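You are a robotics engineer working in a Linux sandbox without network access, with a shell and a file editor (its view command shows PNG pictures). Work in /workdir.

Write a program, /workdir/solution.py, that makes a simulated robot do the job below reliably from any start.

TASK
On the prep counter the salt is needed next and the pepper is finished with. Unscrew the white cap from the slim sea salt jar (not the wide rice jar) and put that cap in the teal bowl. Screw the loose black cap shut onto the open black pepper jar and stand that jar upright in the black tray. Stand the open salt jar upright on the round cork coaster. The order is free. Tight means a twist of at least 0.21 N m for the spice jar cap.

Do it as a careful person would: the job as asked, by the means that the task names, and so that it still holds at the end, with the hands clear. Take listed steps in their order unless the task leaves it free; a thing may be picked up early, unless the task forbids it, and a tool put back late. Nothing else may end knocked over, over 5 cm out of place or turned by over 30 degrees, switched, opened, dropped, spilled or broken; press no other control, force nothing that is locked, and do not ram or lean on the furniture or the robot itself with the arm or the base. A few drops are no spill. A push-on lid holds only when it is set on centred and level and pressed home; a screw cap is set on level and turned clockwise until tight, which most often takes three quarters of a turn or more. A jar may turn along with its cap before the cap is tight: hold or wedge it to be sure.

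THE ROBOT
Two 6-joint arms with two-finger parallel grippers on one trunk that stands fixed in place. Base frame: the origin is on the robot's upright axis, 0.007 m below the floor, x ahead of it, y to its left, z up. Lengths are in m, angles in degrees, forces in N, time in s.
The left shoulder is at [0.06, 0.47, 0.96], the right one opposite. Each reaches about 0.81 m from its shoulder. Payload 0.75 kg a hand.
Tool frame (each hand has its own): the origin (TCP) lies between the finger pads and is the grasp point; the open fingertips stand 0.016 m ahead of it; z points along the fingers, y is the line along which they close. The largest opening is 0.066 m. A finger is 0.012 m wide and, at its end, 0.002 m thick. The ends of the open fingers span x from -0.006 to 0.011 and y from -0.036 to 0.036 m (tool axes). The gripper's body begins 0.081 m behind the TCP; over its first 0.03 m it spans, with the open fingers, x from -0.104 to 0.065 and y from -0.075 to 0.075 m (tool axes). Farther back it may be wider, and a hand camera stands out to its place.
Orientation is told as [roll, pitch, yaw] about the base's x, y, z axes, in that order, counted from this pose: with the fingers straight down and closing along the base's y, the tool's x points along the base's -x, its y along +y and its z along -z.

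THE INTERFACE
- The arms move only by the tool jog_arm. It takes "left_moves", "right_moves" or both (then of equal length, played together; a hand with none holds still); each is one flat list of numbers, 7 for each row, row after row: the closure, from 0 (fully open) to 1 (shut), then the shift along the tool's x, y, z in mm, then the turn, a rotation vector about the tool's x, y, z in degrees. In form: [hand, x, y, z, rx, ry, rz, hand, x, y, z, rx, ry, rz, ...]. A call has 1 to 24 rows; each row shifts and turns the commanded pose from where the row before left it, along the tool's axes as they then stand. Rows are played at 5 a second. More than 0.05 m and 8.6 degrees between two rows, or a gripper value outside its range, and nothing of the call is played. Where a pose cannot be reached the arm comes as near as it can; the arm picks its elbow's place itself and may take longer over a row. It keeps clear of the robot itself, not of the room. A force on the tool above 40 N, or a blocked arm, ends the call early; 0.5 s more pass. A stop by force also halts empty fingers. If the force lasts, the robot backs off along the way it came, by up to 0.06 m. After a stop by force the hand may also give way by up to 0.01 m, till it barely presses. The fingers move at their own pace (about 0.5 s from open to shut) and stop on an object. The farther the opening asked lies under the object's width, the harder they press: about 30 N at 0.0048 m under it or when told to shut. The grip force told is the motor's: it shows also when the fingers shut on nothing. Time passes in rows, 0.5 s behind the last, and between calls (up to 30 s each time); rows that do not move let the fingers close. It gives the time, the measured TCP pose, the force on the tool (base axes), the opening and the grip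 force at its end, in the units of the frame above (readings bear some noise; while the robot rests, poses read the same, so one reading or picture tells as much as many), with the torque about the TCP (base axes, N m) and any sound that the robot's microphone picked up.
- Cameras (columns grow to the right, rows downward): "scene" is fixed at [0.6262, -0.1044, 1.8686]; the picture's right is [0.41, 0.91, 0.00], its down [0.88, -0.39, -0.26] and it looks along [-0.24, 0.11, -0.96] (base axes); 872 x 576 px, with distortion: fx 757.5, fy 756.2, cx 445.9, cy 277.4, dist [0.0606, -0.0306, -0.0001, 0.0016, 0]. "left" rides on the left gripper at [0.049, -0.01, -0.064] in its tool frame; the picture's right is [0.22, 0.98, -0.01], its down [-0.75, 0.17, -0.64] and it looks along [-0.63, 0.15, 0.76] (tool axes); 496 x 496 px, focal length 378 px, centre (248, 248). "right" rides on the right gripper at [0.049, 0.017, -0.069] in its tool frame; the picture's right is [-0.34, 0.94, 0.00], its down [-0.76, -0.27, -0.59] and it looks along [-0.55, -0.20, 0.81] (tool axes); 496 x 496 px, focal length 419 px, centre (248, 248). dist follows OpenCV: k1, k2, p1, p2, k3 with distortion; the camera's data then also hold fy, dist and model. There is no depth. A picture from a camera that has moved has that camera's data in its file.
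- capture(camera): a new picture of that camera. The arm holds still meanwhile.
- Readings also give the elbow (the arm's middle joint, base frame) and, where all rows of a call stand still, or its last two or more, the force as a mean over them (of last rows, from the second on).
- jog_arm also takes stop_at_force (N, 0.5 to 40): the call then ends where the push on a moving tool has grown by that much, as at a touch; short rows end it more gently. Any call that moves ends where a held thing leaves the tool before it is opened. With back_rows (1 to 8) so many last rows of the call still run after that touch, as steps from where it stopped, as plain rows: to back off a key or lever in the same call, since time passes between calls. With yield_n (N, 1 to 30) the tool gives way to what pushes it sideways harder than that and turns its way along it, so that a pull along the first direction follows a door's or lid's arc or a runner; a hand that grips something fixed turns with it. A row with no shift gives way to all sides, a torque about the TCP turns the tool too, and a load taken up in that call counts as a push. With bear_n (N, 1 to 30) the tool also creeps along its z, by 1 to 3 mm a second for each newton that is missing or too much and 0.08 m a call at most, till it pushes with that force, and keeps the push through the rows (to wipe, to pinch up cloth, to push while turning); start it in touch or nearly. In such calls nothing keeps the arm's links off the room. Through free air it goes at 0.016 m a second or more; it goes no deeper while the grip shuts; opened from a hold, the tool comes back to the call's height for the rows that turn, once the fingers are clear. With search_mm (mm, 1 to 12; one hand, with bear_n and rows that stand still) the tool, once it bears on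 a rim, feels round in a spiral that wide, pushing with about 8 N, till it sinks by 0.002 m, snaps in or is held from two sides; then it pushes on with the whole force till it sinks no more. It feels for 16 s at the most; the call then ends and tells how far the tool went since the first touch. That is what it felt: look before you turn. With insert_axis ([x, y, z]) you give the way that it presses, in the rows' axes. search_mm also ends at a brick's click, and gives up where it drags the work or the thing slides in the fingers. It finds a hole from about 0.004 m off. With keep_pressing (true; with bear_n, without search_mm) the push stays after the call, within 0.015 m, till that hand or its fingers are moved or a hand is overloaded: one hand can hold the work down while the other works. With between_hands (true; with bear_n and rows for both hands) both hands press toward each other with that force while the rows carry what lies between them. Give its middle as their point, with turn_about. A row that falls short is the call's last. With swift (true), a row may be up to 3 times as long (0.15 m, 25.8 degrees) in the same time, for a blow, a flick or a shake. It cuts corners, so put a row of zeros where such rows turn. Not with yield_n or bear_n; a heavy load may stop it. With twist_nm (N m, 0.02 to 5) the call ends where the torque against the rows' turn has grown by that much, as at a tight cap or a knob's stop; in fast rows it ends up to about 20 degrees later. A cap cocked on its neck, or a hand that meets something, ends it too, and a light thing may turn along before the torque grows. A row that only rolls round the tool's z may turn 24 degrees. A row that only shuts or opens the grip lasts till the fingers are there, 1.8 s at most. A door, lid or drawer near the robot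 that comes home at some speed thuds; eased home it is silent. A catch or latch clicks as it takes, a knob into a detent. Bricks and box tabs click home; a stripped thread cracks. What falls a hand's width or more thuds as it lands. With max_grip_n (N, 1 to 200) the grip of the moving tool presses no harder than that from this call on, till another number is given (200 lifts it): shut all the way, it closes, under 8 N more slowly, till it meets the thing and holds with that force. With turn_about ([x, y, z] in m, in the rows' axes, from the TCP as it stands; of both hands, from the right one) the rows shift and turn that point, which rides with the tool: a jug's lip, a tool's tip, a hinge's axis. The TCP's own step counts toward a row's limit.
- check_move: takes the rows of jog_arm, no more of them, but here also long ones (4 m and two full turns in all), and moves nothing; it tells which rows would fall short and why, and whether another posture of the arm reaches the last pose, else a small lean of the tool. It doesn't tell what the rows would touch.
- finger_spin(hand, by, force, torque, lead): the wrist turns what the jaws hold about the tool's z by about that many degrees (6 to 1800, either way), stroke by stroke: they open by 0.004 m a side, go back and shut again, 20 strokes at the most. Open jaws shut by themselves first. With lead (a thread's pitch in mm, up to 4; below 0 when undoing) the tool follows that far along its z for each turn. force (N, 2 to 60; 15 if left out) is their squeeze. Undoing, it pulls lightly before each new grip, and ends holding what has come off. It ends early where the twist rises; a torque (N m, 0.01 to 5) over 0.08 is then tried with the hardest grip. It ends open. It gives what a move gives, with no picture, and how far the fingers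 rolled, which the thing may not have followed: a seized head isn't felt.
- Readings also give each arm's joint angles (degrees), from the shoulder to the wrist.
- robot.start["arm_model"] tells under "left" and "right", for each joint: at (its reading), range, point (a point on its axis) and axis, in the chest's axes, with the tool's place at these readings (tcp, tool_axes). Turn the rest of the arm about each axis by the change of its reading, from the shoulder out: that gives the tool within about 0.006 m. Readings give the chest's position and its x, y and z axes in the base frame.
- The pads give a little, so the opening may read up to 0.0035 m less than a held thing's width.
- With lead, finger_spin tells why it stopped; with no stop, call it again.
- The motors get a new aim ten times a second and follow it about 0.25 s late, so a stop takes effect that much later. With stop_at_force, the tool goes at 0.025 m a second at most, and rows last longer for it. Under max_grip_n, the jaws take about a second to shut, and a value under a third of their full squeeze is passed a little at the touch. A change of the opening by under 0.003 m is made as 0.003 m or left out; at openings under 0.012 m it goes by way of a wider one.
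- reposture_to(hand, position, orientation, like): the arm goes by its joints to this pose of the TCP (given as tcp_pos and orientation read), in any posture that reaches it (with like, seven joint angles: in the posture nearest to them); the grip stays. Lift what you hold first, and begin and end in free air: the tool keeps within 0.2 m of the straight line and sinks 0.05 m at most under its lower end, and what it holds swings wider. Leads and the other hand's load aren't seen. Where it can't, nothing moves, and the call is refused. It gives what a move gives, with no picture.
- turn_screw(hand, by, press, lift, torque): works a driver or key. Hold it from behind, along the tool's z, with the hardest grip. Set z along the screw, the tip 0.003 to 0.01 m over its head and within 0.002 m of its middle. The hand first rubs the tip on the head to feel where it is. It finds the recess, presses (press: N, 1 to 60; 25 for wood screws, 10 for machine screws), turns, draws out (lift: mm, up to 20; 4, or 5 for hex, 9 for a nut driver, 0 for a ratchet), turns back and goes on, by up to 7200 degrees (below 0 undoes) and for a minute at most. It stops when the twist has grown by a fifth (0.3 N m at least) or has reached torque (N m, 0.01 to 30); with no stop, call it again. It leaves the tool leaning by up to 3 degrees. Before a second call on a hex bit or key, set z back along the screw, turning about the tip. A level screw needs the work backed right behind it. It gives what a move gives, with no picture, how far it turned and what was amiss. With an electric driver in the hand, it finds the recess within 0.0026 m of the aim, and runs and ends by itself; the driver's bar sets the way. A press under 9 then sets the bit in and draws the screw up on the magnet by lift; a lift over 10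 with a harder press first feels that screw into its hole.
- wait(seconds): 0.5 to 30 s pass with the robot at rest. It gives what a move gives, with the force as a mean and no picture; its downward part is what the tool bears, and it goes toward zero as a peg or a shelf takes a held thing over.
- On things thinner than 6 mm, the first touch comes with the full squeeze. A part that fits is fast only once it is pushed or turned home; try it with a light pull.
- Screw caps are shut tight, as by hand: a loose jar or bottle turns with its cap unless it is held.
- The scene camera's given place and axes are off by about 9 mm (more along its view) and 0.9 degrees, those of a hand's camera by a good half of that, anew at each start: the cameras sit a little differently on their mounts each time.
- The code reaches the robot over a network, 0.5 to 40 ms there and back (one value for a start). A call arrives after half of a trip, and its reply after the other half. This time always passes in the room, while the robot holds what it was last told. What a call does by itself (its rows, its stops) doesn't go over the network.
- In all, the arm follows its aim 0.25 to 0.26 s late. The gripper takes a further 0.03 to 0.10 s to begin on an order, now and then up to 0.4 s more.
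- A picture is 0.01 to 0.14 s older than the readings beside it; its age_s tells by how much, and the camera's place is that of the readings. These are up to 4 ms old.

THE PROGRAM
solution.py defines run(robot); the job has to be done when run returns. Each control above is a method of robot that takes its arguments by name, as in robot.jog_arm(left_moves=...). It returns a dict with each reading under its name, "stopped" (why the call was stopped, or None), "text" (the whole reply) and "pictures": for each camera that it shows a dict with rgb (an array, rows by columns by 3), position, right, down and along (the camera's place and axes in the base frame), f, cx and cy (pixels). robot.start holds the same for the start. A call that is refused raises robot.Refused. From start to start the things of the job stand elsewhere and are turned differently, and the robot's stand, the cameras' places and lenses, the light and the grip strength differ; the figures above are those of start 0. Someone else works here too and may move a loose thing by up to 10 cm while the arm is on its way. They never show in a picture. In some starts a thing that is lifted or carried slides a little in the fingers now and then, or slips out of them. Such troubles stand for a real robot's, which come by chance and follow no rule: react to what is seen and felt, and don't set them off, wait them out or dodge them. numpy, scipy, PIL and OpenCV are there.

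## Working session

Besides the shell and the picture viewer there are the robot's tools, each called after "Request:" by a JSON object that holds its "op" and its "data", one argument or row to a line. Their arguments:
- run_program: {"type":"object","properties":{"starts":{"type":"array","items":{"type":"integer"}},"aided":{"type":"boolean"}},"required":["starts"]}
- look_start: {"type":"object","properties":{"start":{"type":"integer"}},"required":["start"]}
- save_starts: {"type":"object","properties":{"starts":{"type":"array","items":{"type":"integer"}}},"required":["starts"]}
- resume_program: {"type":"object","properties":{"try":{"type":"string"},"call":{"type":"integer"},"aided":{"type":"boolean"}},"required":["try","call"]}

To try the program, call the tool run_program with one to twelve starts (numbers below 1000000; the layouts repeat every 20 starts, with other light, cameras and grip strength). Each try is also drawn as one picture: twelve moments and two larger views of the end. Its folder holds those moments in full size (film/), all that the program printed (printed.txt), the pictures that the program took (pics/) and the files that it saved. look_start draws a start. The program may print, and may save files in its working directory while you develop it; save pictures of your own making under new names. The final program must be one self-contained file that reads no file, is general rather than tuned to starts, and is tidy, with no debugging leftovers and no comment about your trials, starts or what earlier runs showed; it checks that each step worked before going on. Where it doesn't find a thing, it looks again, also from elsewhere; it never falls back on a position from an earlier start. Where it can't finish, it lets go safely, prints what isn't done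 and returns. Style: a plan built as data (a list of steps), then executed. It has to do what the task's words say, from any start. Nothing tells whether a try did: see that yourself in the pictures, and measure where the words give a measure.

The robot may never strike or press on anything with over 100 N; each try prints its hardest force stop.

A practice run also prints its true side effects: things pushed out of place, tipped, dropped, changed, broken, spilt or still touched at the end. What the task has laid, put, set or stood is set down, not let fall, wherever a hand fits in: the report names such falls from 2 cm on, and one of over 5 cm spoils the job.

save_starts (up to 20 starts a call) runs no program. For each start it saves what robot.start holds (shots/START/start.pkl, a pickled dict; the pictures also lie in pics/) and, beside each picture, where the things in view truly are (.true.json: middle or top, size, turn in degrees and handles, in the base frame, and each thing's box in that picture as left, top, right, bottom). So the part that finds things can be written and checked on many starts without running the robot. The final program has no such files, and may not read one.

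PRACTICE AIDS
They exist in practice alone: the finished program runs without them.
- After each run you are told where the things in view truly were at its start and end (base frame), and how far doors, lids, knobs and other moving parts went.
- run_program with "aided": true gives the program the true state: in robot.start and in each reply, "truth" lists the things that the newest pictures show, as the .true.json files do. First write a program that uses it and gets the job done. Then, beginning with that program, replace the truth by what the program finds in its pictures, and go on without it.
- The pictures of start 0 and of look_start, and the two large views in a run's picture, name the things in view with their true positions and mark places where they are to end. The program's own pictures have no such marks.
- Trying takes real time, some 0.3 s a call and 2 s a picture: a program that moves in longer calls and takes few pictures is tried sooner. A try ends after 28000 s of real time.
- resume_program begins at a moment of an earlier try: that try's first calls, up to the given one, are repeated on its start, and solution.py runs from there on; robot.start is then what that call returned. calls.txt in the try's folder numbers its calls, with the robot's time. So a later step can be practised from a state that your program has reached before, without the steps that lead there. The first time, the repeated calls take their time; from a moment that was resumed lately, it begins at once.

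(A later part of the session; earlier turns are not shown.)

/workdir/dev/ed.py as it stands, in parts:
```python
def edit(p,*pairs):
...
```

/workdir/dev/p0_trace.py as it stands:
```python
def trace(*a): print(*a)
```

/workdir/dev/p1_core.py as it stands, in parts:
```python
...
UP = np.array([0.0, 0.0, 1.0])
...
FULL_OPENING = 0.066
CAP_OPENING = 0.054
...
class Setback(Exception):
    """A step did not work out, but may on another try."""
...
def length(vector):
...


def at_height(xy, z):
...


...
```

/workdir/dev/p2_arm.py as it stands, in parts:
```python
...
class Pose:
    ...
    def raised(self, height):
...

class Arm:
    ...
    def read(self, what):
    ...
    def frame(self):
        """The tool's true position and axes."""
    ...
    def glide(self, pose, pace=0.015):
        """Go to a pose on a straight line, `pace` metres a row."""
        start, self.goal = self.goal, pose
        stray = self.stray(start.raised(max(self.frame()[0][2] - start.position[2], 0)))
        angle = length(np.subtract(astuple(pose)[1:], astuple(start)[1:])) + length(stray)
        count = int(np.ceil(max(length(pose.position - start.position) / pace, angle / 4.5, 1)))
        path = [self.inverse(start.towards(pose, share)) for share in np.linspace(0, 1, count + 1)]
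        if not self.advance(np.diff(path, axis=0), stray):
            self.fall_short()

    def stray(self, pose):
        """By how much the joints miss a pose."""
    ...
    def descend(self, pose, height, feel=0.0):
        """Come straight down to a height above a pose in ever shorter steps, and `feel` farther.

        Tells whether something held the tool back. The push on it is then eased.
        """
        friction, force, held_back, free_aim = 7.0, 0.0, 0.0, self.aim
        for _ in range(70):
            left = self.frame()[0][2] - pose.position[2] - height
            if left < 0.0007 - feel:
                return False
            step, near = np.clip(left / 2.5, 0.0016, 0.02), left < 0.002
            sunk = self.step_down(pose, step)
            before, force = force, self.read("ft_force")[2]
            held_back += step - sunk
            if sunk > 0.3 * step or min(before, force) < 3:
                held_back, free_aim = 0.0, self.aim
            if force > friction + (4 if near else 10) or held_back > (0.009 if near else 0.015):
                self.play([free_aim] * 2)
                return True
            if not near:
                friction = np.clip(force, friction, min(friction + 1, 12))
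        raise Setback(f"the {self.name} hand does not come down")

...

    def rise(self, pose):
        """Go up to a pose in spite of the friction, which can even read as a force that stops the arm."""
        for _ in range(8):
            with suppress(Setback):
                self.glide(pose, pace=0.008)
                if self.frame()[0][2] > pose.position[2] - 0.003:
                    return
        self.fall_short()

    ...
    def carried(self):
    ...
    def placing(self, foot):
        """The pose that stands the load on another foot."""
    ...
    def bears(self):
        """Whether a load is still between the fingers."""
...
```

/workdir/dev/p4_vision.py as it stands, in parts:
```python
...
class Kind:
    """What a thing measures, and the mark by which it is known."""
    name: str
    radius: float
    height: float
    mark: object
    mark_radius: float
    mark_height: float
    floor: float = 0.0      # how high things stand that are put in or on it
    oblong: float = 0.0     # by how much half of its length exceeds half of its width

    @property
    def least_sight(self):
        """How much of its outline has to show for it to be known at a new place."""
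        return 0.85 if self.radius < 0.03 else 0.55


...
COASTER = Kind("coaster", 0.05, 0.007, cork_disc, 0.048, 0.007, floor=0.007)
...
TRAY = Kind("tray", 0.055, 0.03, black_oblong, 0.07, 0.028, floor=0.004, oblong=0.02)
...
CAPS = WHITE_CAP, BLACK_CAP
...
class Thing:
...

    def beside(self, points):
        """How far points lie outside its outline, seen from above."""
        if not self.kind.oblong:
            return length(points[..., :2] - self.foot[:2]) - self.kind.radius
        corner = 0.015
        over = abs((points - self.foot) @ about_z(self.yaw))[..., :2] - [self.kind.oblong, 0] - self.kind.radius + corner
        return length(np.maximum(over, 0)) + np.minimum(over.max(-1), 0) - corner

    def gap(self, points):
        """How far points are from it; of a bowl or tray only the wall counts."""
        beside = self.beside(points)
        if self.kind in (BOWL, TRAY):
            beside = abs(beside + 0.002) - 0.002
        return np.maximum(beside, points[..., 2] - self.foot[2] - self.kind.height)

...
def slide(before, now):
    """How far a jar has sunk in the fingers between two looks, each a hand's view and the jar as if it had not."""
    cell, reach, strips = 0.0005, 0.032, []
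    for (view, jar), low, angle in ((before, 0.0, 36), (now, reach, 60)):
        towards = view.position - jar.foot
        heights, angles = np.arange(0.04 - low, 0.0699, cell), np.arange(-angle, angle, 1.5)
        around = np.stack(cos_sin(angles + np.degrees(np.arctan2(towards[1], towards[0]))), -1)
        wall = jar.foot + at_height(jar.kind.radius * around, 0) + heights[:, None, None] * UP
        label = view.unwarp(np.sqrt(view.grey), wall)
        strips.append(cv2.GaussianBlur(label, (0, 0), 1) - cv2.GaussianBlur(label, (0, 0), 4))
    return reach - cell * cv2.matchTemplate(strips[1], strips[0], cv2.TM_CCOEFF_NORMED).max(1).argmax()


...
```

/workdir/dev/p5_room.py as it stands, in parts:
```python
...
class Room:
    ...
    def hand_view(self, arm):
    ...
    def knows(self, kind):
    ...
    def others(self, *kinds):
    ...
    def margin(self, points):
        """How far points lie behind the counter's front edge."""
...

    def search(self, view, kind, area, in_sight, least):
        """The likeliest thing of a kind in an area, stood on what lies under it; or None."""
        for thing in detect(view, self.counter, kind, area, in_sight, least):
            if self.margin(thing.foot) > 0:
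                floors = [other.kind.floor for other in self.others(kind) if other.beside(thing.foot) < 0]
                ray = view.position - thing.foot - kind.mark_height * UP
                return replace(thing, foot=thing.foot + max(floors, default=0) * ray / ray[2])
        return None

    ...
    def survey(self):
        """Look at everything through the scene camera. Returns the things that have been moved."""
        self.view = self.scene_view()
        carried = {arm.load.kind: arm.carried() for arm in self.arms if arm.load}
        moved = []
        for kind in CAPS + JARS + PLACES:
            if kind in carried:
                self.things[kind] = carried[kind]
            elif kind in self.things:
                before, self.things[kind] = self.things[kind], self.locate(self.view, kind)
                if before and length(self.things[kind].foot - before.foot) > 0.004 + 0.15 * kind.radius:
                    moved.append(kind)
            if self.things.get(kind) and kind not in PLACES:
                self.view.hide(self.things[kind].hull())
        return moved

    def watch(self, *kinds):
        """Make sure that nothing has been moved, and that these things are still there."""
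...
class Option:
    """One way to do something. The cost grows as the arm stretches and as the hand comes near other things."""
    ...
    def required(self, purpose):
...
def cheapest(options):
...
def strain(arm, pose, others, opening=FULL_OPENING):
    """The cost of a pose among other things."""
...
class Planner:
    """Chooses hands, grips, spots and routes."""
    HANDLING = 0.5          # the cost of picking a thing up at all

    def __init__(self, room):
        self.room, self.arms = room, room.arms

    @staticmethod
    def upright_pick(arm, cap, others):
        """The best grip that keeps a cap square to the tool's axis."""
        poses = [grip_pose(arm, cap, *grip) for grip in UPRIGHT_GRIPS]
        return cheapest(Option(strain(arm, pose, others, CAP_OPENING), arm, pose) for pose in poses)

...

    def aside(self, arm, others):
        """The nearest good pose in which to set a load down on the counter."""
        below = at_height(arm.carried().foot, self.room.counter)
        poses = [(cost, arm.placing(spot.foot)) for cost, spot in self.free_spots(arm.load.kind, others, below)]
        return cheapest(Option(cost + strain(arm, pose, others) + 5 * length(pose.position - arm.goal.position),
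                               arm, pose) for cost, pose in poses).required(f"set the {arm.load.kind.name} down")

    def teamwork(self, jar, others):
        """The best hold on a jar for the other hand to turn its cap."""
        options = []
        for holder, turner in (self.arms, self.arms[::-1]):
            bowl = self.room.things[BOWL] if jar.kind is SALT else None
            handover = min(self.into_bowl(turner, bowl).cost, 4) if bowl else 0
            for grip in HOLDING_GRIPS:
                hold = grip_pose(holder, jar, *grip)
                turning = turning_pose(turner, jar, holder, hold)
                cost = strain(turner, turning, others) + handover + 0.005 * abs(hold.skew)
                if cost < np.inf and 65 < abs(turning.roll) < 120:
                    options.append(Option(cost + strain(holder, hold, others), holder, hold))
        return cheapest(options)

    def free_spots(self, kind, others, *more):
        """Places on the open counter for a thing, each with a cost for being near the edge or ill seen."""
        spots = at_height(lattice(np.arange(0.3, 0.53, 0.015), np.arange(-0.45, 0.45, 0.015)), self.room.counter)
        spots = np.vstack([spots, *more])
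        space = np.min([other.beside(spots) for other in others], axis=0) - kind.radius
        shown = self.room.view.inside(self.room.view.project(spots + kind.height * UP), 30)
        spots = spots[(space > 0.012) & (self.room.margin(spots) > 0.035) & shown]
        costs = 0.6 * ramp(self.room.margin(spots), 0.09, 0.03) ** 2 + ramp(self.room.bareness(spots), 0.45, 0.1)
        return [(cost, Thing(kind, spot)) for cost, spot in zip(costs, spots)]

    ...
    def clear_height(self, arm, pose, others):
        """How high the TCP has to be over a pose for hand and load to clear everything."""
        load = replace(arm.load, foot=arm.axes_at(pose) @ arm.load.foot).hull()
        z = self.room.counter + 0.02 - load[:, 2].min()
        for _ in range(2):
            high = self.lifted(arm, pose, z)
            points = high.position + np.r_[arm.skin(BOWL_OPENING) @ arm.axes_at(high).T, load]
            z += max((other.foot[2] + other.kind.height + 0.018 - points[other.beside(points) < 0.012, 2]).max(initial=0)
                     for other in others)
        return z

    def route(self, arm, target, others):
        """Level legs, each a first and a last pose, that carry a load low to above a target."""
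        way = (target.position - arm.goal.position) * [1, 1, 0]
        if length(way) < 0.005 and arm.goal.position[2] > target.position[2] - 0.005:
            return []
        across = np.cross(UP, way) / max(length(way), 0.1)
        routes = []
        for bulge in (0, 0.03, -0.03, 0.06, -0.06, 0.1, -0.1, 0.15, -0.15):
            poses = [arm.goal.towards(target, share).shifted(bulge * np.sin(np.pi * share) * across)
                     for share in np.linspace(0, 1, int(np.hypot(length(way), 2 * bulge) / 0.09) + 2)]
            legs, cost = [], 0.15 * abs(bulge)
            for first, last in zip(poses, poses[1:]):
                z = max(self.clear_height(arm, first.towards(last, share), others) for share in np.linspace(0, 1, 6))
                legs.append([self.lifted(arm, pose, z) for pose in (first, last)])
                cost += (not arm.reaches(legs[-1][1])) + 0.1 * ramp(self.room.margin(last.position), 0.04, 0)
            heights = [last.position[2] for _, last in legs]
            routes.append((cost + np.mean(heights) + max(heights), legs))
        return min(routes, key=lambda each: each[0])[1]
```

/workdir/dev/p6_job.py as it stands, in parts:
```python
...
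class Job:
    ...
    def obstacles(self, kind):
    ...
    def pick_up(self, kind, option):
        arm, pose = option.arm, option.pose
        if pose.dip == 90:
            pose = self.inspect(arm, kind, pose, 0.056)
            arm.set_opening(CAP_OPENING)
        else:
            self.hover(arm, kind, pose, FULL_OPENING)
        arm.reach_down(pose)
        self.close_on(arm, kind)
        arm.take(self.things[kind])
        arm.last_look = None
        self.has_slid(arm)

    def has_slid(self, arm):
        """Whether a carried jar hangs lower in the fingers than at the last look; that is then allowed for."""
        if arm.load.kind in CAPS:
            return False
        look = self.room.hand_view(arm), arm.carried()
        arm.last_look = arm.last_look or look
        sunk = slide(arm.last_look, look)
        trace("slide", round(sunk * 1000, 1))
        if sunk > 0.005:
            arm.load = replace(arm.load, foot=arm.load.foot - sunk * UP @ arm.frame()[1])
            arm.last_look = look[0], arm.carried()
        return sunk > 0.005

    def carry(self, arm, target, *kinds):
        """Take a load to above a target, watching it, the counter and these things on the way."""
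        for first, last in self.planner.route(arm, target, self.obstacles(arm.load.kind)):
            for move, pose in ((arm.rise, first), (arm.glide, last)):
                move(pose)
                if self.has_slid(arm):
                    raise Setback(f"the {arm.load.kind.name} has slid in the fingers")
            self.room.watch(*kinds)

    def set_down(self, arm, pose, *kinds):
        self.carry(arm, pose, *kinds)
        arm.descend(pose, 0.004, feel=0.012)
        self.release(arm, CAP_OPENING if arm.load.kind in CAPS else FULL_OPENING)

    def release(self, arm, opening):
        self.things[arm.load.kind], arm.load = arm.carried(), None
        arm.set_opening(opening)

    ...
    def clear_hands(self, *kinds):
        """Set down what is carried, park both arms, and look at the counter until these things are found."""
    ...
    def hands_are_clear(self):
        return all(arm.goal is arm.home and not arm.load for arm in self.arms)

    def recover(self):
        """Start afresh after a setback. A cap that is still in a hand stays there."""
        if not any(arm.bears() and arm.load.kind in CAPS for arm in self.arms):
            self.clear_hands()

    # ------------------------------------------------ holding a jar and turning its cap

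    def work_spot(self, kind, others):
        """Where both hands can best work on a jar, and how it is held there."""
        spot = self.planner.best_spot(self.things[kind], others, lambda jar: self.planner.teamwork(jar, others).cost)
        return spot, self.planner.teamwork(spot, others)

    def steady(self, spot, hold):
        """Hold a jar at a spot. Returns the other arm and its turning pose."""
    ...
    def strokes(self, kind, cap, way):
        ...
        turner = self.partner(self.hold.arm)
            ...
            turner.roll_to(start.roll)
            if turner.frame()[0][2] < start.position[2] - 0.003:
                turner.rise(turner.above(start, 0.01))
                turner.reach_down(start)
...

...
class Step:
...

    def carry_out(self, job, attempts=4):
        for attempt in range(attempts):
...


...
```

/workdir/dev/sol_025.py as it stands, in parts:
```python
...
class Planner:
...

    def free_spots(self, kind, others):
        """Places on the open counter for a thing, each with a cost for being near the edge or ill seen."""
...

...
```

```bash
cd /workdir && cat > /tmp/e.py <<'EOF'
exec(open('/workdir/dev/ed.py').read())
edit('p2_arm.py',
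("stray = self.stray(start.raised(max(self.frame()[0][2] - start.position[2], 0)))",
 "stray = self.stray(start.raised(np.clip(self.frame()[0][2] - start.position[2], 0, 0.005)))"),
("for _ in range(70):","for _ in range(100):"),
)
edit('p4_vision.py',
("""    return reach - cell * cv2.matchTemplate(strips[1], strips[0], cv2.TM_CCOEFF_NORMED).max(1).argmax()
""","""    likeness = cv2.matchTemplate(strips[1], strips[0], cv2.TM_CCOEFF_NORMED).max(1)
    trace("likeness", likeness.max().round(2), likeness[-10:].max().round(2))
    return reach - cell * likeness.argmax() if likeness.max() > 0.45 else reach
"""),
('''"""How far a jar has sunk in the fingers between two looks, each a hand's view and the jar as if it had not."""''',
 '''"""How far a jar has sunk in the fingers, at least, between two looks at its label.

    A look is a hand's view and the jar as if it had not sunk.
    """'''))
edit('p5_room.py',
("""    def search(self, view""",'''    def over_edge(self, load):
        """Whether a load would come down on the edge of something, or beside the counter."""
        below = [other for other in self.others(load.kind) if other.foot[2] + other.kind.height < load.foot[2] + 0.005]
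        spaces = [abs(other.beside(load.foot)) if other.kind in (COASTER, TRAY) else other.beside(load.foot)
                  for other in below]
        return min([self.margin(load.foot), *spaces]) < load.kind.radius + 0.006

    def search(self, view'''),
('''Returns the things that have been moved."""''','''Returns the things that have been moved or are gone."""'''),
("""                if before and length(self.things[kind].foot - before.foot) > 0.004 + 0.15 * kind.radius:
""","""                if before and (length(self.things[kind].foot - before.foot) > 0.004 + 0.15 * kind.radius
                               or before.score and not self.knows(kind)):
"""),
(("    def aside(self","    def teamwork"),'''    def aside(self, arm, others):
        """The pose in which to set a load down: right where it hangs, or else on the nearest good spot."""
        load = arm.carried()
        spots = self.free_spots(load.kind, others)
        if not self.room.over_edge(load):
            spots.append((-3, replace(load, foot=at_height(load.foot, self.room.counter))))
        poses = [(cost + 5 * length((spot.foot - load.foot)[:2]), arm.placing(spot.foot)) for cost, spot in spots]
        return cheapest(Option(cost + strain(arm, pose, others), arm, pose)
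                        for cost, pose in poses).required(f"set the {load.kind.name} down").pose

'''),
("def free_spots(self, kind, others, *more):","def free_spots(self, kind, others):"),
("        spots = np.vstack([spots, *more])\n",""),
(('''        """Level legs, each a first''',"        across = np.cross"),'''        """Level legs, each a first and a last pose, that carry a load low to above a target.

        A jar's legs are so short that it is not dragged over if it slides down during one.
        """
        if length((target.position - arm.frame()[0])[:2]) < 0.005:
            return []
        way, stride = (target.position - arm.goal.position) * [1, 1, 0], 0.07 if arm.load.kind in CAPS else 0.022
'''),
("int(np.hypot(length(way), 2 * bulge) / 0.09) + 2)]","int(np.hypot(length(way), np.pi * bulge) / stride) + 2)]"),
("for share in np.linspace(0, 1, 6))\n","\n                        for share in np.linspace(0, 1, int(stride / 0.02) + 2))\n"),
("z = self.room.counter + 0.02 - load[:, 2].min()","z = self.room.counter + self.CLEARANCE - load[:, 2].min()"),
("""            z += max((other.foot[2] + other.kind.height + 0.018 - points[other.beside(points) < 0.012, 2]).max(initial=0)
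                     for other in others)
""","""            points[:, 2] -= self.CLEARANCE
            z += max((other.top - points[other.beside(points) < 0.012, 2]).max(initial=0) for other in others)
"""),
("if other.foot[2] + other.kind.height < load.foot[2] + 0.005]","if other.top < load.foot[2] + 0.005]"),
("    HANDLING = 0.5          # the cost of picking a thing up at all\n","    HANDLING = 0.5          # the cost of picking a thing up at all\n    CLEARANCE = 0.015       # under a load on its way\n"),
("others) \n","others)\n"),
)
edit('p4_vision.py',
("""    def beside(self, points):""","""    @property
    def top(self):
        return self.foot[2] + self.kind.height

    def beside(self, points):"""),
("points[..., 2] - self.foot[2] - self.kind.height)","points[..., 2] - self.top)"))
edit('p6_job.py',
(("        arm.last_look = None\n","    def release("),'''        arm.last_look = None
        self.check_grip(arm)

    def check_grip(self, arm):
        """See that a carried jar hangs in the fingers as at the last look. If it is lower, allow for that."""
        if arm.load.kind in CAPS:
            return
        look = self.room.hand_view(arm), arm.carried()
        arm.last_look = arm.last_look or look
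        sunk = slide(arm.last_look, look)
        trace("slide", round(sunk * 1000, 1))
        if sunk > 0.005:
            arm.load = replace(arm.load, foot=arm.load.foot - sunk * UP @ arm.frame()[1])
            arm.last_look = look[0], arm.carried()
            raise Setback(f"the {arm.load.kind.name} has slid in the fingers")

    def carry(self, arm, target, *kinds):
        """Take a load to above a target, watching it, the counter and these things on the way."""
        for first, last in self.planner.route(arm, target, self.obstacles(arm.load.kind)):
            if arm.is_below(first):
                arm.rise(first)
                self.check_grip(arm)
            arm.glide(last)
            self.room.watch(*kinds)
            self.check_grip(arm)

    def set_down(self, arm, pose, *kinds):
        self.carry(arm, pose, *kinds)
        arm.descend(pose, 0.004, feel=0.04)
        self.release(arm, CAP_OPENING if arm.load.kind in CAPS else FULL_OPENING)

'''),
(('''        """Start afresh after a setback.''',"    # ------------------------------------------------ holding a jar"),
'''        """Start afresh after a setback. While all things are in sight, a cap or a load over an edge may go on."""
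        going_on = any(arm.bears() and (arm.load.kind in CAPS or self.room.over_edge(arm.carried()))
                       for arm in self.arms)
        if not going_on or not all(self.room.knows(kind) for kind in self.things):
            self.clear_hands()

'''),
("            if turner.frame()[0][2] < start.position[2] - 0.003:\n","            if turner.is_below(start):\n"),
("attempts=4","attempts=6"))
edit('p2_arm.py',
("""                if self.frame()[0][2] > pose.position[2] - 0.003:
""","""                if not self.is_below(pose):
"""),
("""    def rise(self, pose):""","""    def is_below(self, pose):
        return self.frame()[0][2] < pose.position[2] - 0.003

    def rise(self, pose):"""))
EOF
python /tmp/e.py && dev/build.sh && sed -n '/def clear_height/,$p' dev/p5_room.py; cat dev/seatchk.py dev/capslip.py dev/lib.py
```

```text
1796 solution.py
    def clear_height(self, arm, pose, others):
        """How high the TCP has to be over a pose for hand and load to clear everything."""
        load = replace(arm.load, foot=arm.axes_at(pose) @ arm.load.foot).hull()
        z = self.room.counter + self.CLEARANCE - load[:, 2].min()
        for _ in range(2):
            high = self.lifted(arm, pose, z)
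            points = high.position + np.r_[arm.skin(BOWL_OPENING) @ arm.axes_at(high).T, load]
            points[:, 2] -= self.CLEARANCE
            z += max((other.top - points[other.beside(points) < 0.012, 2]).max(initial=0) for other in others)
        return z

    def route(self, arm, target, others):
        """Level legs, each a first and a last pose, that carry a load low to above a target.

        A jar's legs are so short that it is not dragged over if it slides down during one.
        """
        if length((target.position - arm.frame()[0])[:2]) < 0.005:
            return []
        way, stride = (target.position - arm.goal.position) * [1, 1, 0], 0.07 if arm.load.kind in CAPS else 0.022
        across = np.cross(UP, way) / max(length(way), 0.1)
        routes = []
        for bulge in (0, 0.03, -0.03, 0.06, -0.06, 0.1, -0.1, 0.15, -0.15):
            poses = [arm.goal.towards(target, share).shifted(bulge * np.sin(np.pi * share) * across)
                     for share in np.linspace(0, 1, int(np.hypot(length(way), np.pi * bulge) / stride) + 2)]
            legs, cost = [], 0.15 * abs(bulge)
            for first, last in zip(poses, poses[1:]):
                z = max(self.clear_height(arm, first.towards(last, share), others)
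                        for share in np.linspace(0, 1, int(stride / 0.02) + 2))
                legs.append([self.lifted(arm, pose, z) for pose in (first, last)])
                cost += (not arm.reaches(legs[-1][1])) + 0.1 * ramp(self.room.margin(last.position), 0.04, 0)
            heights = [last.position[2] for _, last in legs]
            routes.append((cost + np.mean(heights) + max(heights), legs))
        return min(routes, key=lambda each: each[0])[1]


exec(open('/workdir/dev/lib.py').read())
import re
for run in sys.argv[1:]:
    L=pickle.load(open(run+'/log.pkl','rb')); T=open(run+'/printed.txt').read().split('\n')
    n=[i for i,l in enumerate(T) if '.seat' in l][0]; vec=lambda l,k=0:np.array(re.findall(r'\[([^\]\[]*)\]',l)[k].split(),float)
    goal=vec(T[n]); arm=T[n].split('.seat ')[1].split()[0]
    i=int([l for l in T[:n] if re.match(r' *view \d+ scene',l)][-1].split()[1]); e=L[i]; p,R=e['frames'][arm]
    jar=min(e['truth'],key=lambda t:length(np.array(t.get('centre',[9,9,9]))*1000-goal+[0,0,57])); cap=min(e['truth'],key=lambda t:length(np.array(t.get('centre',[9,9,9]))-p))
    zs=[]
    for k,l in enumerate(T[n:]):
        if 'set_opening' in l: break
        if '-> descend' in l: zs.append(vec(T[n+k-1])[2])
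    pk=[i for i,l in enumerate(T[:n]) if 'set_opening 0' in l and l.rstrip().endswith(' 0')][-1]
    print(run[-11:],'goal-jar',goal[:2]-np.array(jar['centre'][:2])*1000,'tilt',jar['tilt'],'cap in tool',(R.T@(cap['centre']-p)*1000).round(1),'pick err',vec(T[pk-1]),vec(T[pk+2]),np.array(zs))
exec(open('/workdir/dev/lib.py').read())
for run in sys.argv[1:]:
    L=pickle.load(open(run+'/log.pkl','rb')); o=[]; last=None
    for i,e in enumerate(L):
        got=None
        for a,(p,R) in e['frames'].items():
            for t in e['truth'] or []:
                if t['name']=='spice jar cap' and length(t['centre']-p)<.03 and e['widths'][a]<.043:
                    got=(t['size'][0],'%d,%d'%tuple((R.T@(t['centre']-p)*1000).round()[[0,2]])+'/%d'%t['tilt'])
        if got: o.append(('' if last==got[0] else '| w ' if got[0]<.04 else '| b ')+got[1])
        last=got and got[0]
    print(run[-2:],' '.join(o))
import glob,pickle,json,sys,time
for _f in sorted(glob.glob('/workdir/dev/p[0-9]_*.py')): exec(compile(open(_f).read(),_f,'exec'))
np.set_printoptions(precision=2,suppress=True,linewidth=200)
def mkview(d):
    v=View.__new__(View); v.__dict__.update(d); v.grey=v.rgb.astype(np.float32).mean(2)
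    if v.clear is None: v.clear=np.ones(v.grey.shape,np.float32)
    v.clear=v.clear.astype(np.float32)
    return v
def draw(im,v,P,col=(255,0,0),k=1):
    for u in v.project(P).reshape(-1,2):
        if abs(u).max()<3000: cv2.circle(im,(int(((u[0]+.5)*k-.5)*16),int(((u[1]+.5)*k-.5)*16)),14,col,-1,cv2.LINE_AA,4)
def sheet(ims,n,f='view/g.png'):
    ims=list(ims)
    while len(ims)%n: ims.append(ims[0]*0)
    cv2.imwrite('/workdir/'+f,np.vstack([np.hstack(ims[j:j+n]) for j in range(0,len(ims),n)])[:,:,::-1])
def logview(e):
    v=mkview(e['view'])
    if e['cam']!='scene' and e['view']['clear'] is None:
        p,R=e['frames'][e['cam']]
        for s in finger_solids(e['widths'][e['cam']]): v.hide(p+s@R.T)
    return v
def crop(v,p,size=.14,out=250,marks=()):
    u=v.project(p); s=v.lens[0,0]/length(v.position-p); k=out/(size*s)
    im=v.rgb.copy(); im[v.clear<.5,2]=np.maximum(im[v.clear<.5,2],90)
    im=cv2.warpAffine(im,np.array([[k,0,out/2-k*u[0]],[0,k,out/2-k*u[1]]]),(out,out),flags=cv2.INTER_CUBIC)
    for P,col in marks:
        for q in (v.project(P).reshape(-1,2)-u)*k+out/2:
            if abs(q).max()<2000: cv2.circle(im,(int(q[0]*16),int(q[1]*16)),12,col,-1,cv2.LINE_AA,4)
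    return im
```

```bash
cd /workdir && python dev/seatchk.py runs/026_* runs/027_* 2>&1 | cut -c1-220
```

```text
026_start20 goal-jar [0.4 1.4] tilt 1 cap in tool [-0.4 -1.3  7.4] pick err [-0.5  0.1  0. ] [-0.6  0.1 -0.2] [1.1]
026_start21 goal-jar [0.3 1.5] tilt 0 cap in tool [ 0.7 -1.3  8.8] pick err [-0.  -0.5  0. ] [ 0.1 -0.7 -0.5] [0.8]
026_start23 goal-jar [0.3 0.5] tilt 0 cap in tool [ 0.2 -0.6  9.6] pick err [0.6 0.2 0. ] [ 0.5  0.1 -0. ] [1.8]
026_start24 goal-jar [0.3 0.1] tilt 0 cap in tool [ 0.6 -0.4  9.2] pick err [-0.4 -0.6  0. ] [-0.6 -0.5 -0.3] [11.2  0.5]
026_start25 goal-jar [ 0.1 -1. ] tilt 0 cap in tool [-0.9  0.9  8.3] pick err [0.3 0.  0. ] [ 0.4 -0.1 -0.2] [0.7]
026_start26 goal-jar [-1.6  0.5] tilt 4 cap in tool [-0.5 -0.5  7. ] pick err [0.3 0.3 0. ] [ 0.6  0.2 -0.6] [11.5 10.6 11.3 11.9 12.   0.3]
026_start27 goal-jar [1.2 2.6] tilt 6 cap in tool [ 0.6 -1.2  9.5] pick err [-0.9 -0.3  0. ] [-1.1 -0.3 -0.2] [1.4]
026_start28 goal-jar [-1.3  1.6] tilt 0 cap in tool [-1.6 -1.1  8.6] pick err [-0.4  0.   0. ] [-0.5  0.  -0.2] [0.9]
026_start29 goal-jar [-0.6 -1.7] tilt 0 cap in tool [-0.4  1.9  8.8] pick err [0.5 0.2 0. ] [ 0.6  0.2 -0.5] [1.]
026_start30 goal-jar [0.2 0.8] tilt 0 cap in tool [-0.8 -0.4  8.5] pick err [-0.3  0.3  0. ] [ 0.   0.  -0.4] [2.]
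027_start20 goal-jar [0.4 0.7] tilt 0 cap in tool [ 0.2 -0.5 11.4] pick err [ 0.1 -0.2  0. ] [-0.4 -0.4 -0.5] [16.3 16.1 16.1 16.  16.3  4.6]
027_start22 goal-jar [-0.5 -1.8] tilt 0 cap in tool [0.2 1.6 9. ] pick err [-0.5 -0.6  0. ] [-0.1 -0.1 -0.1] [1.8]
027_start27 goal-jar [0.3 0.3] tilt 5 cap in tool [ 0.6 -0.3  9.6] pick err [-0.5 -0.3  0. ] [-0.3 -0.2 -0.2] [2.4]
027_start31 goal-jar [-0.7  0. ] tilt 0 cap in tool [-1.3 -0.1  8.1] pick err [-0.5  0.2  0. ] [-0.5  0.2 -0.7] [12.  11.6 11.6  0.5]
027_start32 goal-jar [ 0.6 -1.6] tilt 0 cap in tool [0.5 1.5 9.7] pick err [ 1.  -0.5  0. ] [ 1.2 -0.6 -0.2] [1.5]
027_start33 goal-jar [-1.2  0.5] tilt 0 cap in tool [-1.  -0.   9.3] pick err [-0.2  0.5  0. ] [-0.1  0.5 -0.2] [3.]
027_start34 goal-jar [ 1.1 -1. ] tilt 0 cap in tool [1.3 1.  8.4] pick err [-0.3 -0.1  0. ] [ 0.2 -0.1 -0.2] [0.9]
027_start35 goal-jar [ 0.4 -0.1] tilt 0 cap in tool [-0.5  0.6  7.8] pick err [-0.5  0.2  0. ] [-0.4  0.2 -0.5] [0.5]
027_start36 goal-jar [-0.6  0. ] tilt 0 cap in tool [ 0.3 -0.8 11.1] pick err [-0.3  0.4  0. ] [-0.3  0.4  0. ] [3.2]
027_start37 goal-jar [ 0.3 -0.2] tilt 0 cap in tool [ 0.7 -0.6  9.2] pick err [0.4 0.3 0. ] [ 0.4  0.3 -0.2] [1.3]
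027_start38 goal-jar [-0.3  0.9] tilt 0 cap in tool [ 0.4 -0.3 10.4] pick err [0.1 0.5 0. ] [ 0.4  0.3 -0.2] [2.4]
027_start39 goal-jar [-1.8 -0.6] tilt 5 cap in tool [0.5 1.4 7.4] pick err [-0.9 -0.5  0. ] [-0.2 -0.7 -0.3] [3.1]
```

```bash
cd /workdir && for r in 027_start20 027_start31; do echo == $r; awk '/\.seat /{f=1} f&&/\.tighten/{exit} f' runs/$r/printed.txt | grep -v -e glide -e ' err ' | cut -c1-110 | awk 'NR<=52'; done
```

```text
== 027_start20
#586 t646 .seat right P([ 421.4 -147.3 1014.3] 90/41/0)
  #587 t647 right.descend P([ 421.4 -147.3 1014.3] 90/41/0) 0.016
   descend right 17.5 13.6 [-1.1  0.3 55.9] -1.8 [13.   9.7  9.8]
   descend right 16.0 10.4 [-2.5 -0.5 50.3] -0.9 [3.6 3.6 7.8]
   descend right 13.7 -0.8 [-0.3 -0.4 35.8] 0.4 [2.  3.  5.9]
   descend right 7.9 0.2 [ 0.4 -0.1 28.1] -0.0 [2.8 0.5 5.3]
   descend right 4.9 -3.1 [-0.1 -0.1 20.1] 0.4 [-5.6 -5.3 -0.7]
   descend right 1.7 1.6 [-0.1 -0.1 20. ] -0.4 [-0.6 -0.9  3. ]
   descend right 1.6 -0.9 [ 0.   0.  17.5] -0.0 [-3.8 -2.9  0.9]
   descend right 1.6 0.6 [-0.2 -0.2 16.5] -0.2 [-6.6 -7.2 -1.4]
   descend right 1.6 1.6 [-0.3 -0.2 16.5] -0.4 [4.2 2.9 9.9]
   descend right 1.6 1.6 [-0.2 -0.2 16.5] -0.3 [-1.  -1.   6.6]
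   descend right 1.6 1.4 [-0.2 -0.2 16.3] -0.3 [-12.3  -8.7   2.9]
   descend right 1.6 1.6 [-0.4 -0.4 16.3] -0.3 [-3.4 -3.1  7.8]
   descend right 1.6 1.6 [-0.4 -0.4 16.3] -0.3 [-1.6 -1.6 11.8]
   descend right 1.6 1.6 [ 0.  -0.1 16.3] -0.4 [ 6.5  6.  19.3]
   -> descend True
  #604 t664 right.descend P([ 422.7 -147.3 1014.3] 90/41/0) 0.016
   descend right 17.4 17.3 [-2.  -1.6 59.4] -2.4 [-4.7 -2.  -1.4]
   descend right 17.4 1.4 [-1.1 -0.8 43.4] -0.2 [3.3 3.1 7. ]
   descend right 11.0 -1.8 [-1.  -0.6 30.7] 0.3 [-4.3 -2.3  1.7]
   descend right 5.9 -3.3 [-0.7 -0.1 21.5] 0.6 [-17.4 -16.7 -10.8]
   descend right 2.2 1.9 [-0.7 -0.1 21.2] -0.2 [-8.  -7.1 -1.2]
   descend right 2.1 -1.6 [ 0.3  0.7 17.5] -0.0 [-15.7 -13.9  -7.6]
   descend right 1.6 0.5 [ 0.1  0.3 16.4] -0.2 [-17.6 -13.8  -9.1]
   descend right 1.6 1.6 [ 0.2  0.3 16.4] -0.3 [-17.6 -14.3  -8.1]
   descend right 1.6 1.6 [ 0.2  0.3 16.4] -0.3 [-4.8 -2.9  2.8]
   descend right 1.6 1.5 [ 0.3  0.3 16.3] -0.1 [-17.2 -14.6  -5.5]
   descend right 1.6 1.6 [ 0.3  0.3 16.3] -0.1 [-14.7 -12.2  -1.7]
   descend right 1.6 1.6 [ 0.  -0.  16.2] 0.1 [-15.2 -12.8  -3. ]
   descend right 1.6 1.6 [ 0.  -0.2 16.2] 0.2 [-9.7 -7.7  3.1]
   descend right 1.6 1.5 [ 0.  -0.2 16.1] 0.2 [ 0.8  0.4 12.2]
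   -> descend True
  #621 t681 right.descend P([ 422.1 -146.2 1014.3] 90/41/0) 0.016
   descend right 17.3 17.1 [-1.1 -1.8 59. ] -2.5 [2.6 2.3 5.7]
   descend right 17.2 -2.9 [-0.3 -1.3 39. ] 0.7 [-6.5 -5.6 -2.4]
   descend right 9.2 0.7 [-0.4 -0.2 30.5] -0.0 [-8.3 -7.  -2.1]
   descend right 5.8 1.4 [-0.1 -0.2 26.1] -0.2 [ 0.1 -0.7  3.3]
   descend right 4.0 -2.2 [-0.3  0.1 19.8] 0.3 [-6.8 -5.6 -1.9]
   descend right 1.6 1.5 [-0.4  0.  19.7] -0.3 [6.1 4.5 8.2]
   descend right 1.6 -1.7 [-0.3  0.3 16.4] 0.2 [-12.3 -11.4  -6. ]
   descend right 1.6 1.6 [-0.3  0.3 16.4] -0.3 [-5.3 -4.8  1.1]
   descend right 1.6 1.6 [-0.3  0.3 16.4] -0.2 [-16.4 -14.   -4.4]
   descend right 1.6 1.6 [-0.3  0.2 16.4] -0.2 [-6.7 -5.4  2.7]
   descend right 1.6 1.6 [-0.3  0.2 16.4] -0.2 [-8.1 -6.4  3.2]
   descend right 1.6 1.5 [-0.2  0.2 16.3] -0.1 [-15.7 -13.2  -0.9]
   descend right 1.6 1.6 [-0.1  0.1 16.3] -0.1 [-8.8 -6.6  5.5]
   descend right 1.6 1.6 [ 0.2  0.2 16.2] 0.2 [-15.7 -11.3   3. ]
   descend right 1.6 1.5 [ 0.4 -0.2 16.1] 0.2 [ 3.3  3.8 16.4]
   -> descend True
  #639 t699 right.descend P([ 420.8 -146.2 1014.3] 90/41/0) 0.016
   descend right 15.0 15.0 [ 0.  -2.1 53.5] -2.3 [-8.2 -7.4 -7. ]
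== 027_start31
#476 t520 .seat right P([ 388.3 -165.  1006.4] 90/46/0)
  #477 t521 right.descend P([ 388.3 -165.  1006.4] 90/46/0) 0.016
   descend right 17.4 17.8 [-2.   0.7 59.9] -2.2 [-1.  -0.6  2.6]
   descend right 17.6 4.8 [-0.3  0.9 47.2] -0.5 [1.  1.6 6.3]
   descend right 12.5 -1.8 [ 0.3 -0.6 32.9] 0.2 [-4.  -3.9  0.5]
   descend right 6.8 -1.8 [-0.2 -1.  24.3] 0.3 [-10.5  -9.9  -5.7]
   descend right 3.3 1.6 [ 0.3 -0.6 22.6] -0.0 [-4.5 -4.1  2.3]
   descend right 2.7 1.7 [ 1.4  0.  21.7] -0.4 [2.5 2.1 7.1]
   descend right 2.3 -2.1 [-0.1  0.3 17.4] -0.2 [5.1 3.5 6.6]
   descend right 1.6 -1.1 [ 0.   0.1 14.7] -0.1 [5.5 4.7 6.6]
   descend right 1.6 1.0 [-0.2  0.1 14.1] -0.1 [5.4 4.3 7.1]
   descend right 1.6 0.2 [-0.1  0.2 12.7] -0.2 [6.  4.3 7.4]
   descend right 1.6 1.4 [ 0.3  0.5 12.5] -0.3 [1.8 1.2 6.7]
   descend right 1.6 1.1 [ 0.2  0.6 12. ] -0.4 [-2.4 -2.9  4.1]
   descend right 1.6 1.6 [ 0.2  0.6 12. ] -0.4 [ 8.2  7.9 14.9]
   -> descend True
  #493 t537 right.descend P([ 389.6 -165.  1006.4] 90/46/0) 0.016
   descend right 15.5 15.9 [-2.1 -2.1 55.1] -2.3 [-11.3 -10.4  -9. ]
   descend right 15.6 2.0 [ 0.  -0.1 41.4] 0.3 [-15.  -13.5 -10.2]
   descend right 10.2 3.8 [ 0.8  0.8 35.1] -0.7 [-1.9 -1.9  2. ]
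   descend right 7.6 -0.4 [ 0.9  0.6 27.1] 0.2 [-4.9 -3.1  1.5]
   descend right 4.4 1.4 [ 0.6  0.1 24.1] 0.0 [-1.5 -0.9  1.7]
   descend right 3.2 -0.4 [ 0.4  0.2 20.5] 0.6 [-0.2  0.7  4.2]
   descend right 1.8 -0.5 [-0.2 -0.8 18.2] 0.8 [4.8 3.1 6.5]
   descend right 1.6 0.9 [ 0.1 -0.2 17.6] 0.7 [2.9 2.4 7.1]
   descend right 1.6 -0.6 [ 0.1 -0.5 15.3] 0.7 [2.9 3.2 7.3]
   descend right 1.6 0.3 [-0.2 -0.5 14. ] 0.8 [3.2 2.4 7.4]
   descend right 1.6 0.3 [-0.1  0.3 12.7] 0.7 [3.3 0.9 7.5]
   descend right 1.6 0.5 [ 0.1  0.4 11.6] 0.7 [4.5 4.7 9.7]
   descend right 1.6 1.6 [ 0.2  0.7 11.6] 0.6 [ 9.4  9.7 17.6]
   -> descend True
  #509 t552 right.descend P([ 389.  -163.8 1006.4] 90/46/0) 0.016
   descend right 15.9 16.2 [-1.7 -1.4 56.1] -2.2 [-14.7 -13.1  -9.8]
   descend right 16.0 2.2 [ 1.1 -0.6 42.2] -0.3 [-12.6 -12.2  -6.8]
   descend right 10.5 2.7 [ 0.9 -0.8 34.4] -0.3 [-3.6 -3.2  2.1]
   descend right 7.4 -0.8 [ 0.6 -0.2 26.2] 0.3 [-7.1 -7.2 -2.6]
   descend right 4.1 -1.7 [-1.2 -0.5 20.4] 0.9 [-14.4 -14.1  -7.8]
   descend right 1.8 1.5 [-0.3  0.1 20.2] 0.5 [-5.7 -5.4  1. ]
   descend right 1.7 1.1 [ 1.   1.3 19.6] 0.0 [3.3 3.8 7. ]
   descend right 1.6 -2.8 [ 0.1  0.7 15.2] 0.3 [5.5 5.9 6.9]
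   descend right 1.6 0.3 [-0.5  0.1 13.9] 0.5 [6.2 5.  6.4]
   descend right 1.6 0.3 [-0.4 -0.1 12.6] 0.5 [5.3 5.4 6.7]
   descend right 1.6 1.6 [-0.   0.3 12.6] 0.4 [4.8 2.8 6.8]
   descend right 1.6 0.6 [-0.   0.4 11.6] 0.4 [11.9 10.3 17. ]
   -> descend True
  #524 t567 right.descend P([ 387.7 -163.8 1006.4] 90/46/0) 0.016
   descend right 15.9 15.7 [-0.8 -1.8 55.6] -2.2 [-11.5 -10.   -7.1]
   descend right 15.8 5.9 [ 0.2 -1.  45.7] -0.8 [-0.5 -0.2  3.3]
   descend right 11.9 0.0 [ 0.7 -0.6 33.8] 0.0 [2.  2.  5.1]
   descend right 7.1 -2.4 [ 0.6 -1.  24.2] 0.6 [-4.9 -5.9 -0.4]
   descend right 3.3 -0.1 [-0.4  0.8 20.9] 0.4 [-4.4 -5.8  1.1]
   descend right 2.0 1.1 [-0.   1.4 20. ] 0.2 [3.2 2.  7.5]
```

```bash
cd /workdir && python dev/capslip.py runs/027_start20 runs/027_start31 runs/027_start36 runs/026_start20 runs/026_start26; python - <<'EOF'
exec(open('/workdir/dev/lib.py').read())
for r in ('027_start20','027_start39','026_start26'):
    L=pickle.load(open(f'runs/{r}/log.pkl','rb')); print(r)
    for i,e in enumerate(L):
        j=[t for t in e['truth'] or [] if t['name']=='spice jar' and abs(t['size'][0]-.046)<.001 and any(length(t['centre']-f[0])<.04 for f in e['frames'].values())]
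        c=[t for t in e['truth'] or [] if t['name']=='spice jar cap' and any(length(t['centre']-f[0])<.04 for f in e['frames'].values())]
        if j: print(' ',i,e['tag'],e['cam'],(np.array(j[0]['centre'])-[0,0,e['counter']])*1000,j[0]['tilt'],[(np.round((np.array(t['centre'])-[0,0,e['counter']])*1000,1).tolist(),t['tilt']) for t in c],{a:round(float(w)*1000,1) for a,w in e['widths'].items()})
EOF
```

```text
20 | w -9,-25/3 -9,-25/3 | w -11,-12/1 -11,-12/1 -11,-12/1 -11,-12/1 -11,-12/1 | w -10,-12/4 -10,-12/4 | w 2,12/17 0,11/16 -1,11/27 -1,11/34 | b 6,9/2 5,9/1 6,10/0 | b 0,8/0 0,9/1 0,11/5 | b -12,-11/1 -12,-11/1 -12,-11/1 -13,-11/1 -12,-11/1 -12,-11/1 -13,-11/1 -12,-11/2 -12,-11/2 -12,-11/1 -12,-11/1 -12,-11/1
31 | w 1,11/19 1,11/24 1,12/37 2,11/50 | b 3,10/1 3,9/0 4,10/0 4,10/1 | b -1,10/0 -1,10/0 -1,8/3
36 | w 0,11/15 0,11/16 0,11/27 1,11/34 | b 8,8/1 8,7/1 8,7/2 9,8/7 8,7/5 | b 0,10/4 -1,10/3 0,10/1 | b 0,9/3 1,9/1 1,8/1 0,11/8
20 | w 3,11/15 1,10/16 0,10/27 -1,10/34 | b 5,9/1 5,9/1 6,10/1 | b -1,9/0 0,8/0 0,7/6
26 | w -2,11/17 -2,11/23 -3,11/32 -3,11/43 | b -1,7/1 -1,8/0 | b -1,8/0 -1,8/1 -1,7/4
027_start20
  54 #478 right [ 481.   -183.     52.66] 0 [] {'right': 44.6, 'left': 65.9}
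  55 #481 right [ 481.   -184.     73.66] 0 [] {'right': 44.6, 'left': 65.9}
  56 #483 right [ 423.   -148.     77.66] 1 [] {'right': 44.6, 'left': 65.9}
  57 #484 scene [ 423.   -148.     77.66] 1 [] {'right': 44.6, 'left': 65.9}
  60 #536 scene [ 421.   -148.     52.66] 0 [] {'right': 65.9, 'left': 44.0}
  61 #545 right [ 421.   -148.     52.66] 0 [] {'right': 65.9, 'left': 44.0}
  62 #547 right [ 421.   -148.     52.66] 0 [] {'right': 65.9, 'left': 44.0}
  63 #552 scene [ 421.   -148.     52.66] 0 [] {'right': 65.9, 'left': 44.0}
  64 #563 right [ 421.   -148.     52.66] 0 [] {'right': 65.9, 'left': 44.0}
  65 #565 right [ 421.   -148.     52.66] 0 [] {'right': 65.9, 'left': 44.0}
  66 #579 scene [ 421.   -148.     52.66] 0 [([521.0, -209.0, 29.7], 0)] {'right': 40.5, 'left': 44.0}
  67 #582 scene [ 421.   -148.     52.66] 0 [([515.0, -172.0, 38.7], 1)] {'right': 40.5, 'left': 44.0}
  68 #586 scene [ 421.   -148.     52.66] 0 [([425.0, -145.0, 140.7], 5)] {'right': 40.2, 'left': 44.0}
  71 #789 left [ 421.   -147.     52.66] 1 [] {'right': 65.9, 'left': 43.2}
  72 #792 left [ 423.   -146.     71.66] 0 [] {'right': 65.9, 'left': 43.2}
  73 #794 left [428.   -69.    78.66] 1 [] {'right': 65.9, 'left': 43.2}
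  74 #795 scene [428.   -69.    78.66] 1 [] {'right': 65.9, 'left': 43.2}
  75 #797 left [429.   -65.    53.66] 1 [([429.0, -64.0, 99.7], 1)] {'right': 65.9, 'left': 41.3}
  76 #799 left [442.    15.    54.66] 1 [([441.0, 16.0, 100.7], 1)] {'right': 65.9, 'left': 40.8}
  77 #800 scene [442.    15.    54.66] 1 [([441.0, 16.0, 100.7], 1)] {'right': 65.9, 'left': 40.8}
  78 #802 left [441.    16.    55.66] 1 [([441.0, 17.0, 101.7], 1)] {'right': 65.9, 'left': 40.8}
  79 #804 left [452.    97.    57.66] 1 [([451.0, 98.0, 103.7], 1)] {'right': 65.9, 'left': 40.8}
  80 #805 scene [452.    97.    57.66] 1 [([451.0, 98.0, 103.7], 1)] {'right': 65.9, 'left': 40.8}
  81 #807 left [450.    98.    84.66] 1 [([450.0, 99.0, 130.7], 1)] {'right': 65.9, 'left': 40.8}
  82 #809 left [463.   174.    87.66] 2 [([462.0, 176.0, 133.7], 2)] {'right': 65.9, 'left': 40.8}
  83 #810 scene [463.   174.    87.66] 2 [([462.0, 176.0, 133.7], 2)] {'right': 65.9, 'left': 40.8}
  84 #812 left [462.   176.    87.66] 1 [([462.0, 177.0, 133.7], 1)] {'right': 65.9, 'left': 40.8}
  85 #814 left [472.   256.    88.66] 1 [([471.0, 257.0, 134.7], 1)] {'right': 65.9, 'left': 40.8}
  86 #815 scene [472.   256.    88.66] 1 [([471.0, 257.0, 134.7], 1)] {'right': 65.9, 'left': 40.8}
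027_start39
  37 #411 right [ 493.   -316.     51.94] 0 [] {'right': 44.5, 'left': 45.6}
  38 #413 right [ 490.   -317.     71.94] 0 [] {'right': 44.5, 'left': 45.6}
  39 #415 right [ 458.   -261.     73.94] 0 [] {'right': 43.7, 'left': 45.6}
  40 #416 scene [ 458.   -261.     73.94] 0 [] {'right': 43.7, 'left': 45.6}
  41 #418 right [ 457.   -260.     73.94] 0 [] {'right': 43.7, 'left': 45.6}
  42 #420 right [ 421.   -205.     72.94] 0 [] {'right': 43.7, 'left': 45.6}
  43 #421 scene [ 421.   -205.     72.94] 0 [] {'right': 43.7, 'left': 45.6}
  44 #423 right [ 420.   -202.     74.94] 1 [] {'right': 43.7, 'left': 45.6}
  45 #425 right [ 387.   -153.     72.94] 0 [] {'right': 43.7, 'left': 45.6}
  46 #426 scene [ 387.   -153.     72.94] 0 [] {'right': 43.7, 'left': 45.6}
  49 #466 scene [ 389.   -147.     51.94] 0 [] {'right': 65.5, 'left': 43.7}
  50 #474 right [ 389.   -147.     51.94] 0 [] {'right': 65.5, 'left': 43.7}
  51 #476 right [ 389.   -147.     51.94] 0 [] {'right': 65.5, 'left': 43.7}
  52 #481 scene [ 389.   -147.     51.94] 0 [] {'right': 65.5, 'left': 43.7}
  53 #493 right [ 389.   -147.     51.94] 0 [] {'right': 65.5, 'left': 43.7}
  54 #495 right [ 389.   -147.     51.94] 0 [] {'right': 65.5, 'left': 43.7}
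  55 #508 scene [ 390.   -147.     51.94] 0 [([434.0, -220.0, 43.9], 0)] {'right': 41.0, 'left': 43.7}
  59 #611 right [ 389.   -147.     51.94] 0 [] {'right': 44.9, 'left': 65.5}
  60 #613 right [ 388.   -148.     70.94] 0 [] {'right': 44.9, 'left': 65.5}
  61 #615 right [373.   -62.    69.94] 0 [] {'right': 44.9, 'left': 65.5}
  62 #616 scene [373.   -62.    69.94] 0 [] {'right': 44.9, 'left': 65.5}
  63 #618 right [371.   -62.    99.94] 0 [] {'right': 44.9, 'left': 65.5}
  64 #620 right [358.    21.    98.94] 0 [] {'right': 44.9, 'left': 65.5}
  65 #621 scene [358.    21.    98.94] 0 [] {'right': 44.9, 'left': 65.5}
  66 #623 right [357.    22.    99.94] 1 [] {'right': 44.9, 'left': 65.5}
  67 #625 right [340.   106.    99.94] 0 [] {'right': 44.5, 'left': 65.5}
  68 #626 scene [340.   106.    99.94] 0 [] {'right': 44.5, 'left': 65.5}
026_start26
  30 #394 scene [ 489.   -240.     76.92] 1 [] {'right': 43.7, 'left': 45.9}
  31 #397 scene [ 441.   -199.     77.92] 0 [] {'right': 43.7, 'left': 45.9}
  32 #400 scene [ 389.   -152.     77.92] 0 [] {'right': 43.7, 'left': 45.9}
  35 #441 scene [ 391.   -147.     52.92] 0 [] {'right': 65.9, 'left': 44.0}
  36 #450 right [ 391.   -147.     52.92] 0 [] {'right': 65.9, 'left': 44.0}
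  37 #452 right [ 391.   -147.     52.92] 0 [] {'right': 65.9, 'left': 44.0}
  38 #457 scene [ 391.   -147.     52.92] 0 [] {'right': 65.9, 'left': 44.0}
  39 #469 right [ 391.   -147.     52.92] 0 [] {'right': 65.9, 'left': 44.0}
  40 #471 right [ 391.   -147.     52.92] 0 [] {'right': 65.9, 'left': 44.0}
  41 #484 scene [ 391.   -147.     52.92] 0 [([477.0, -230.0, 29.9], 0)] {'right': 41.1, 'left': 44.0}
  42 #488 scene [ 391.   -147.     52.92] 0 [([478.0, -190.0, 49.9], 1)] {'right': 41.1, 'left': 44.0}
```

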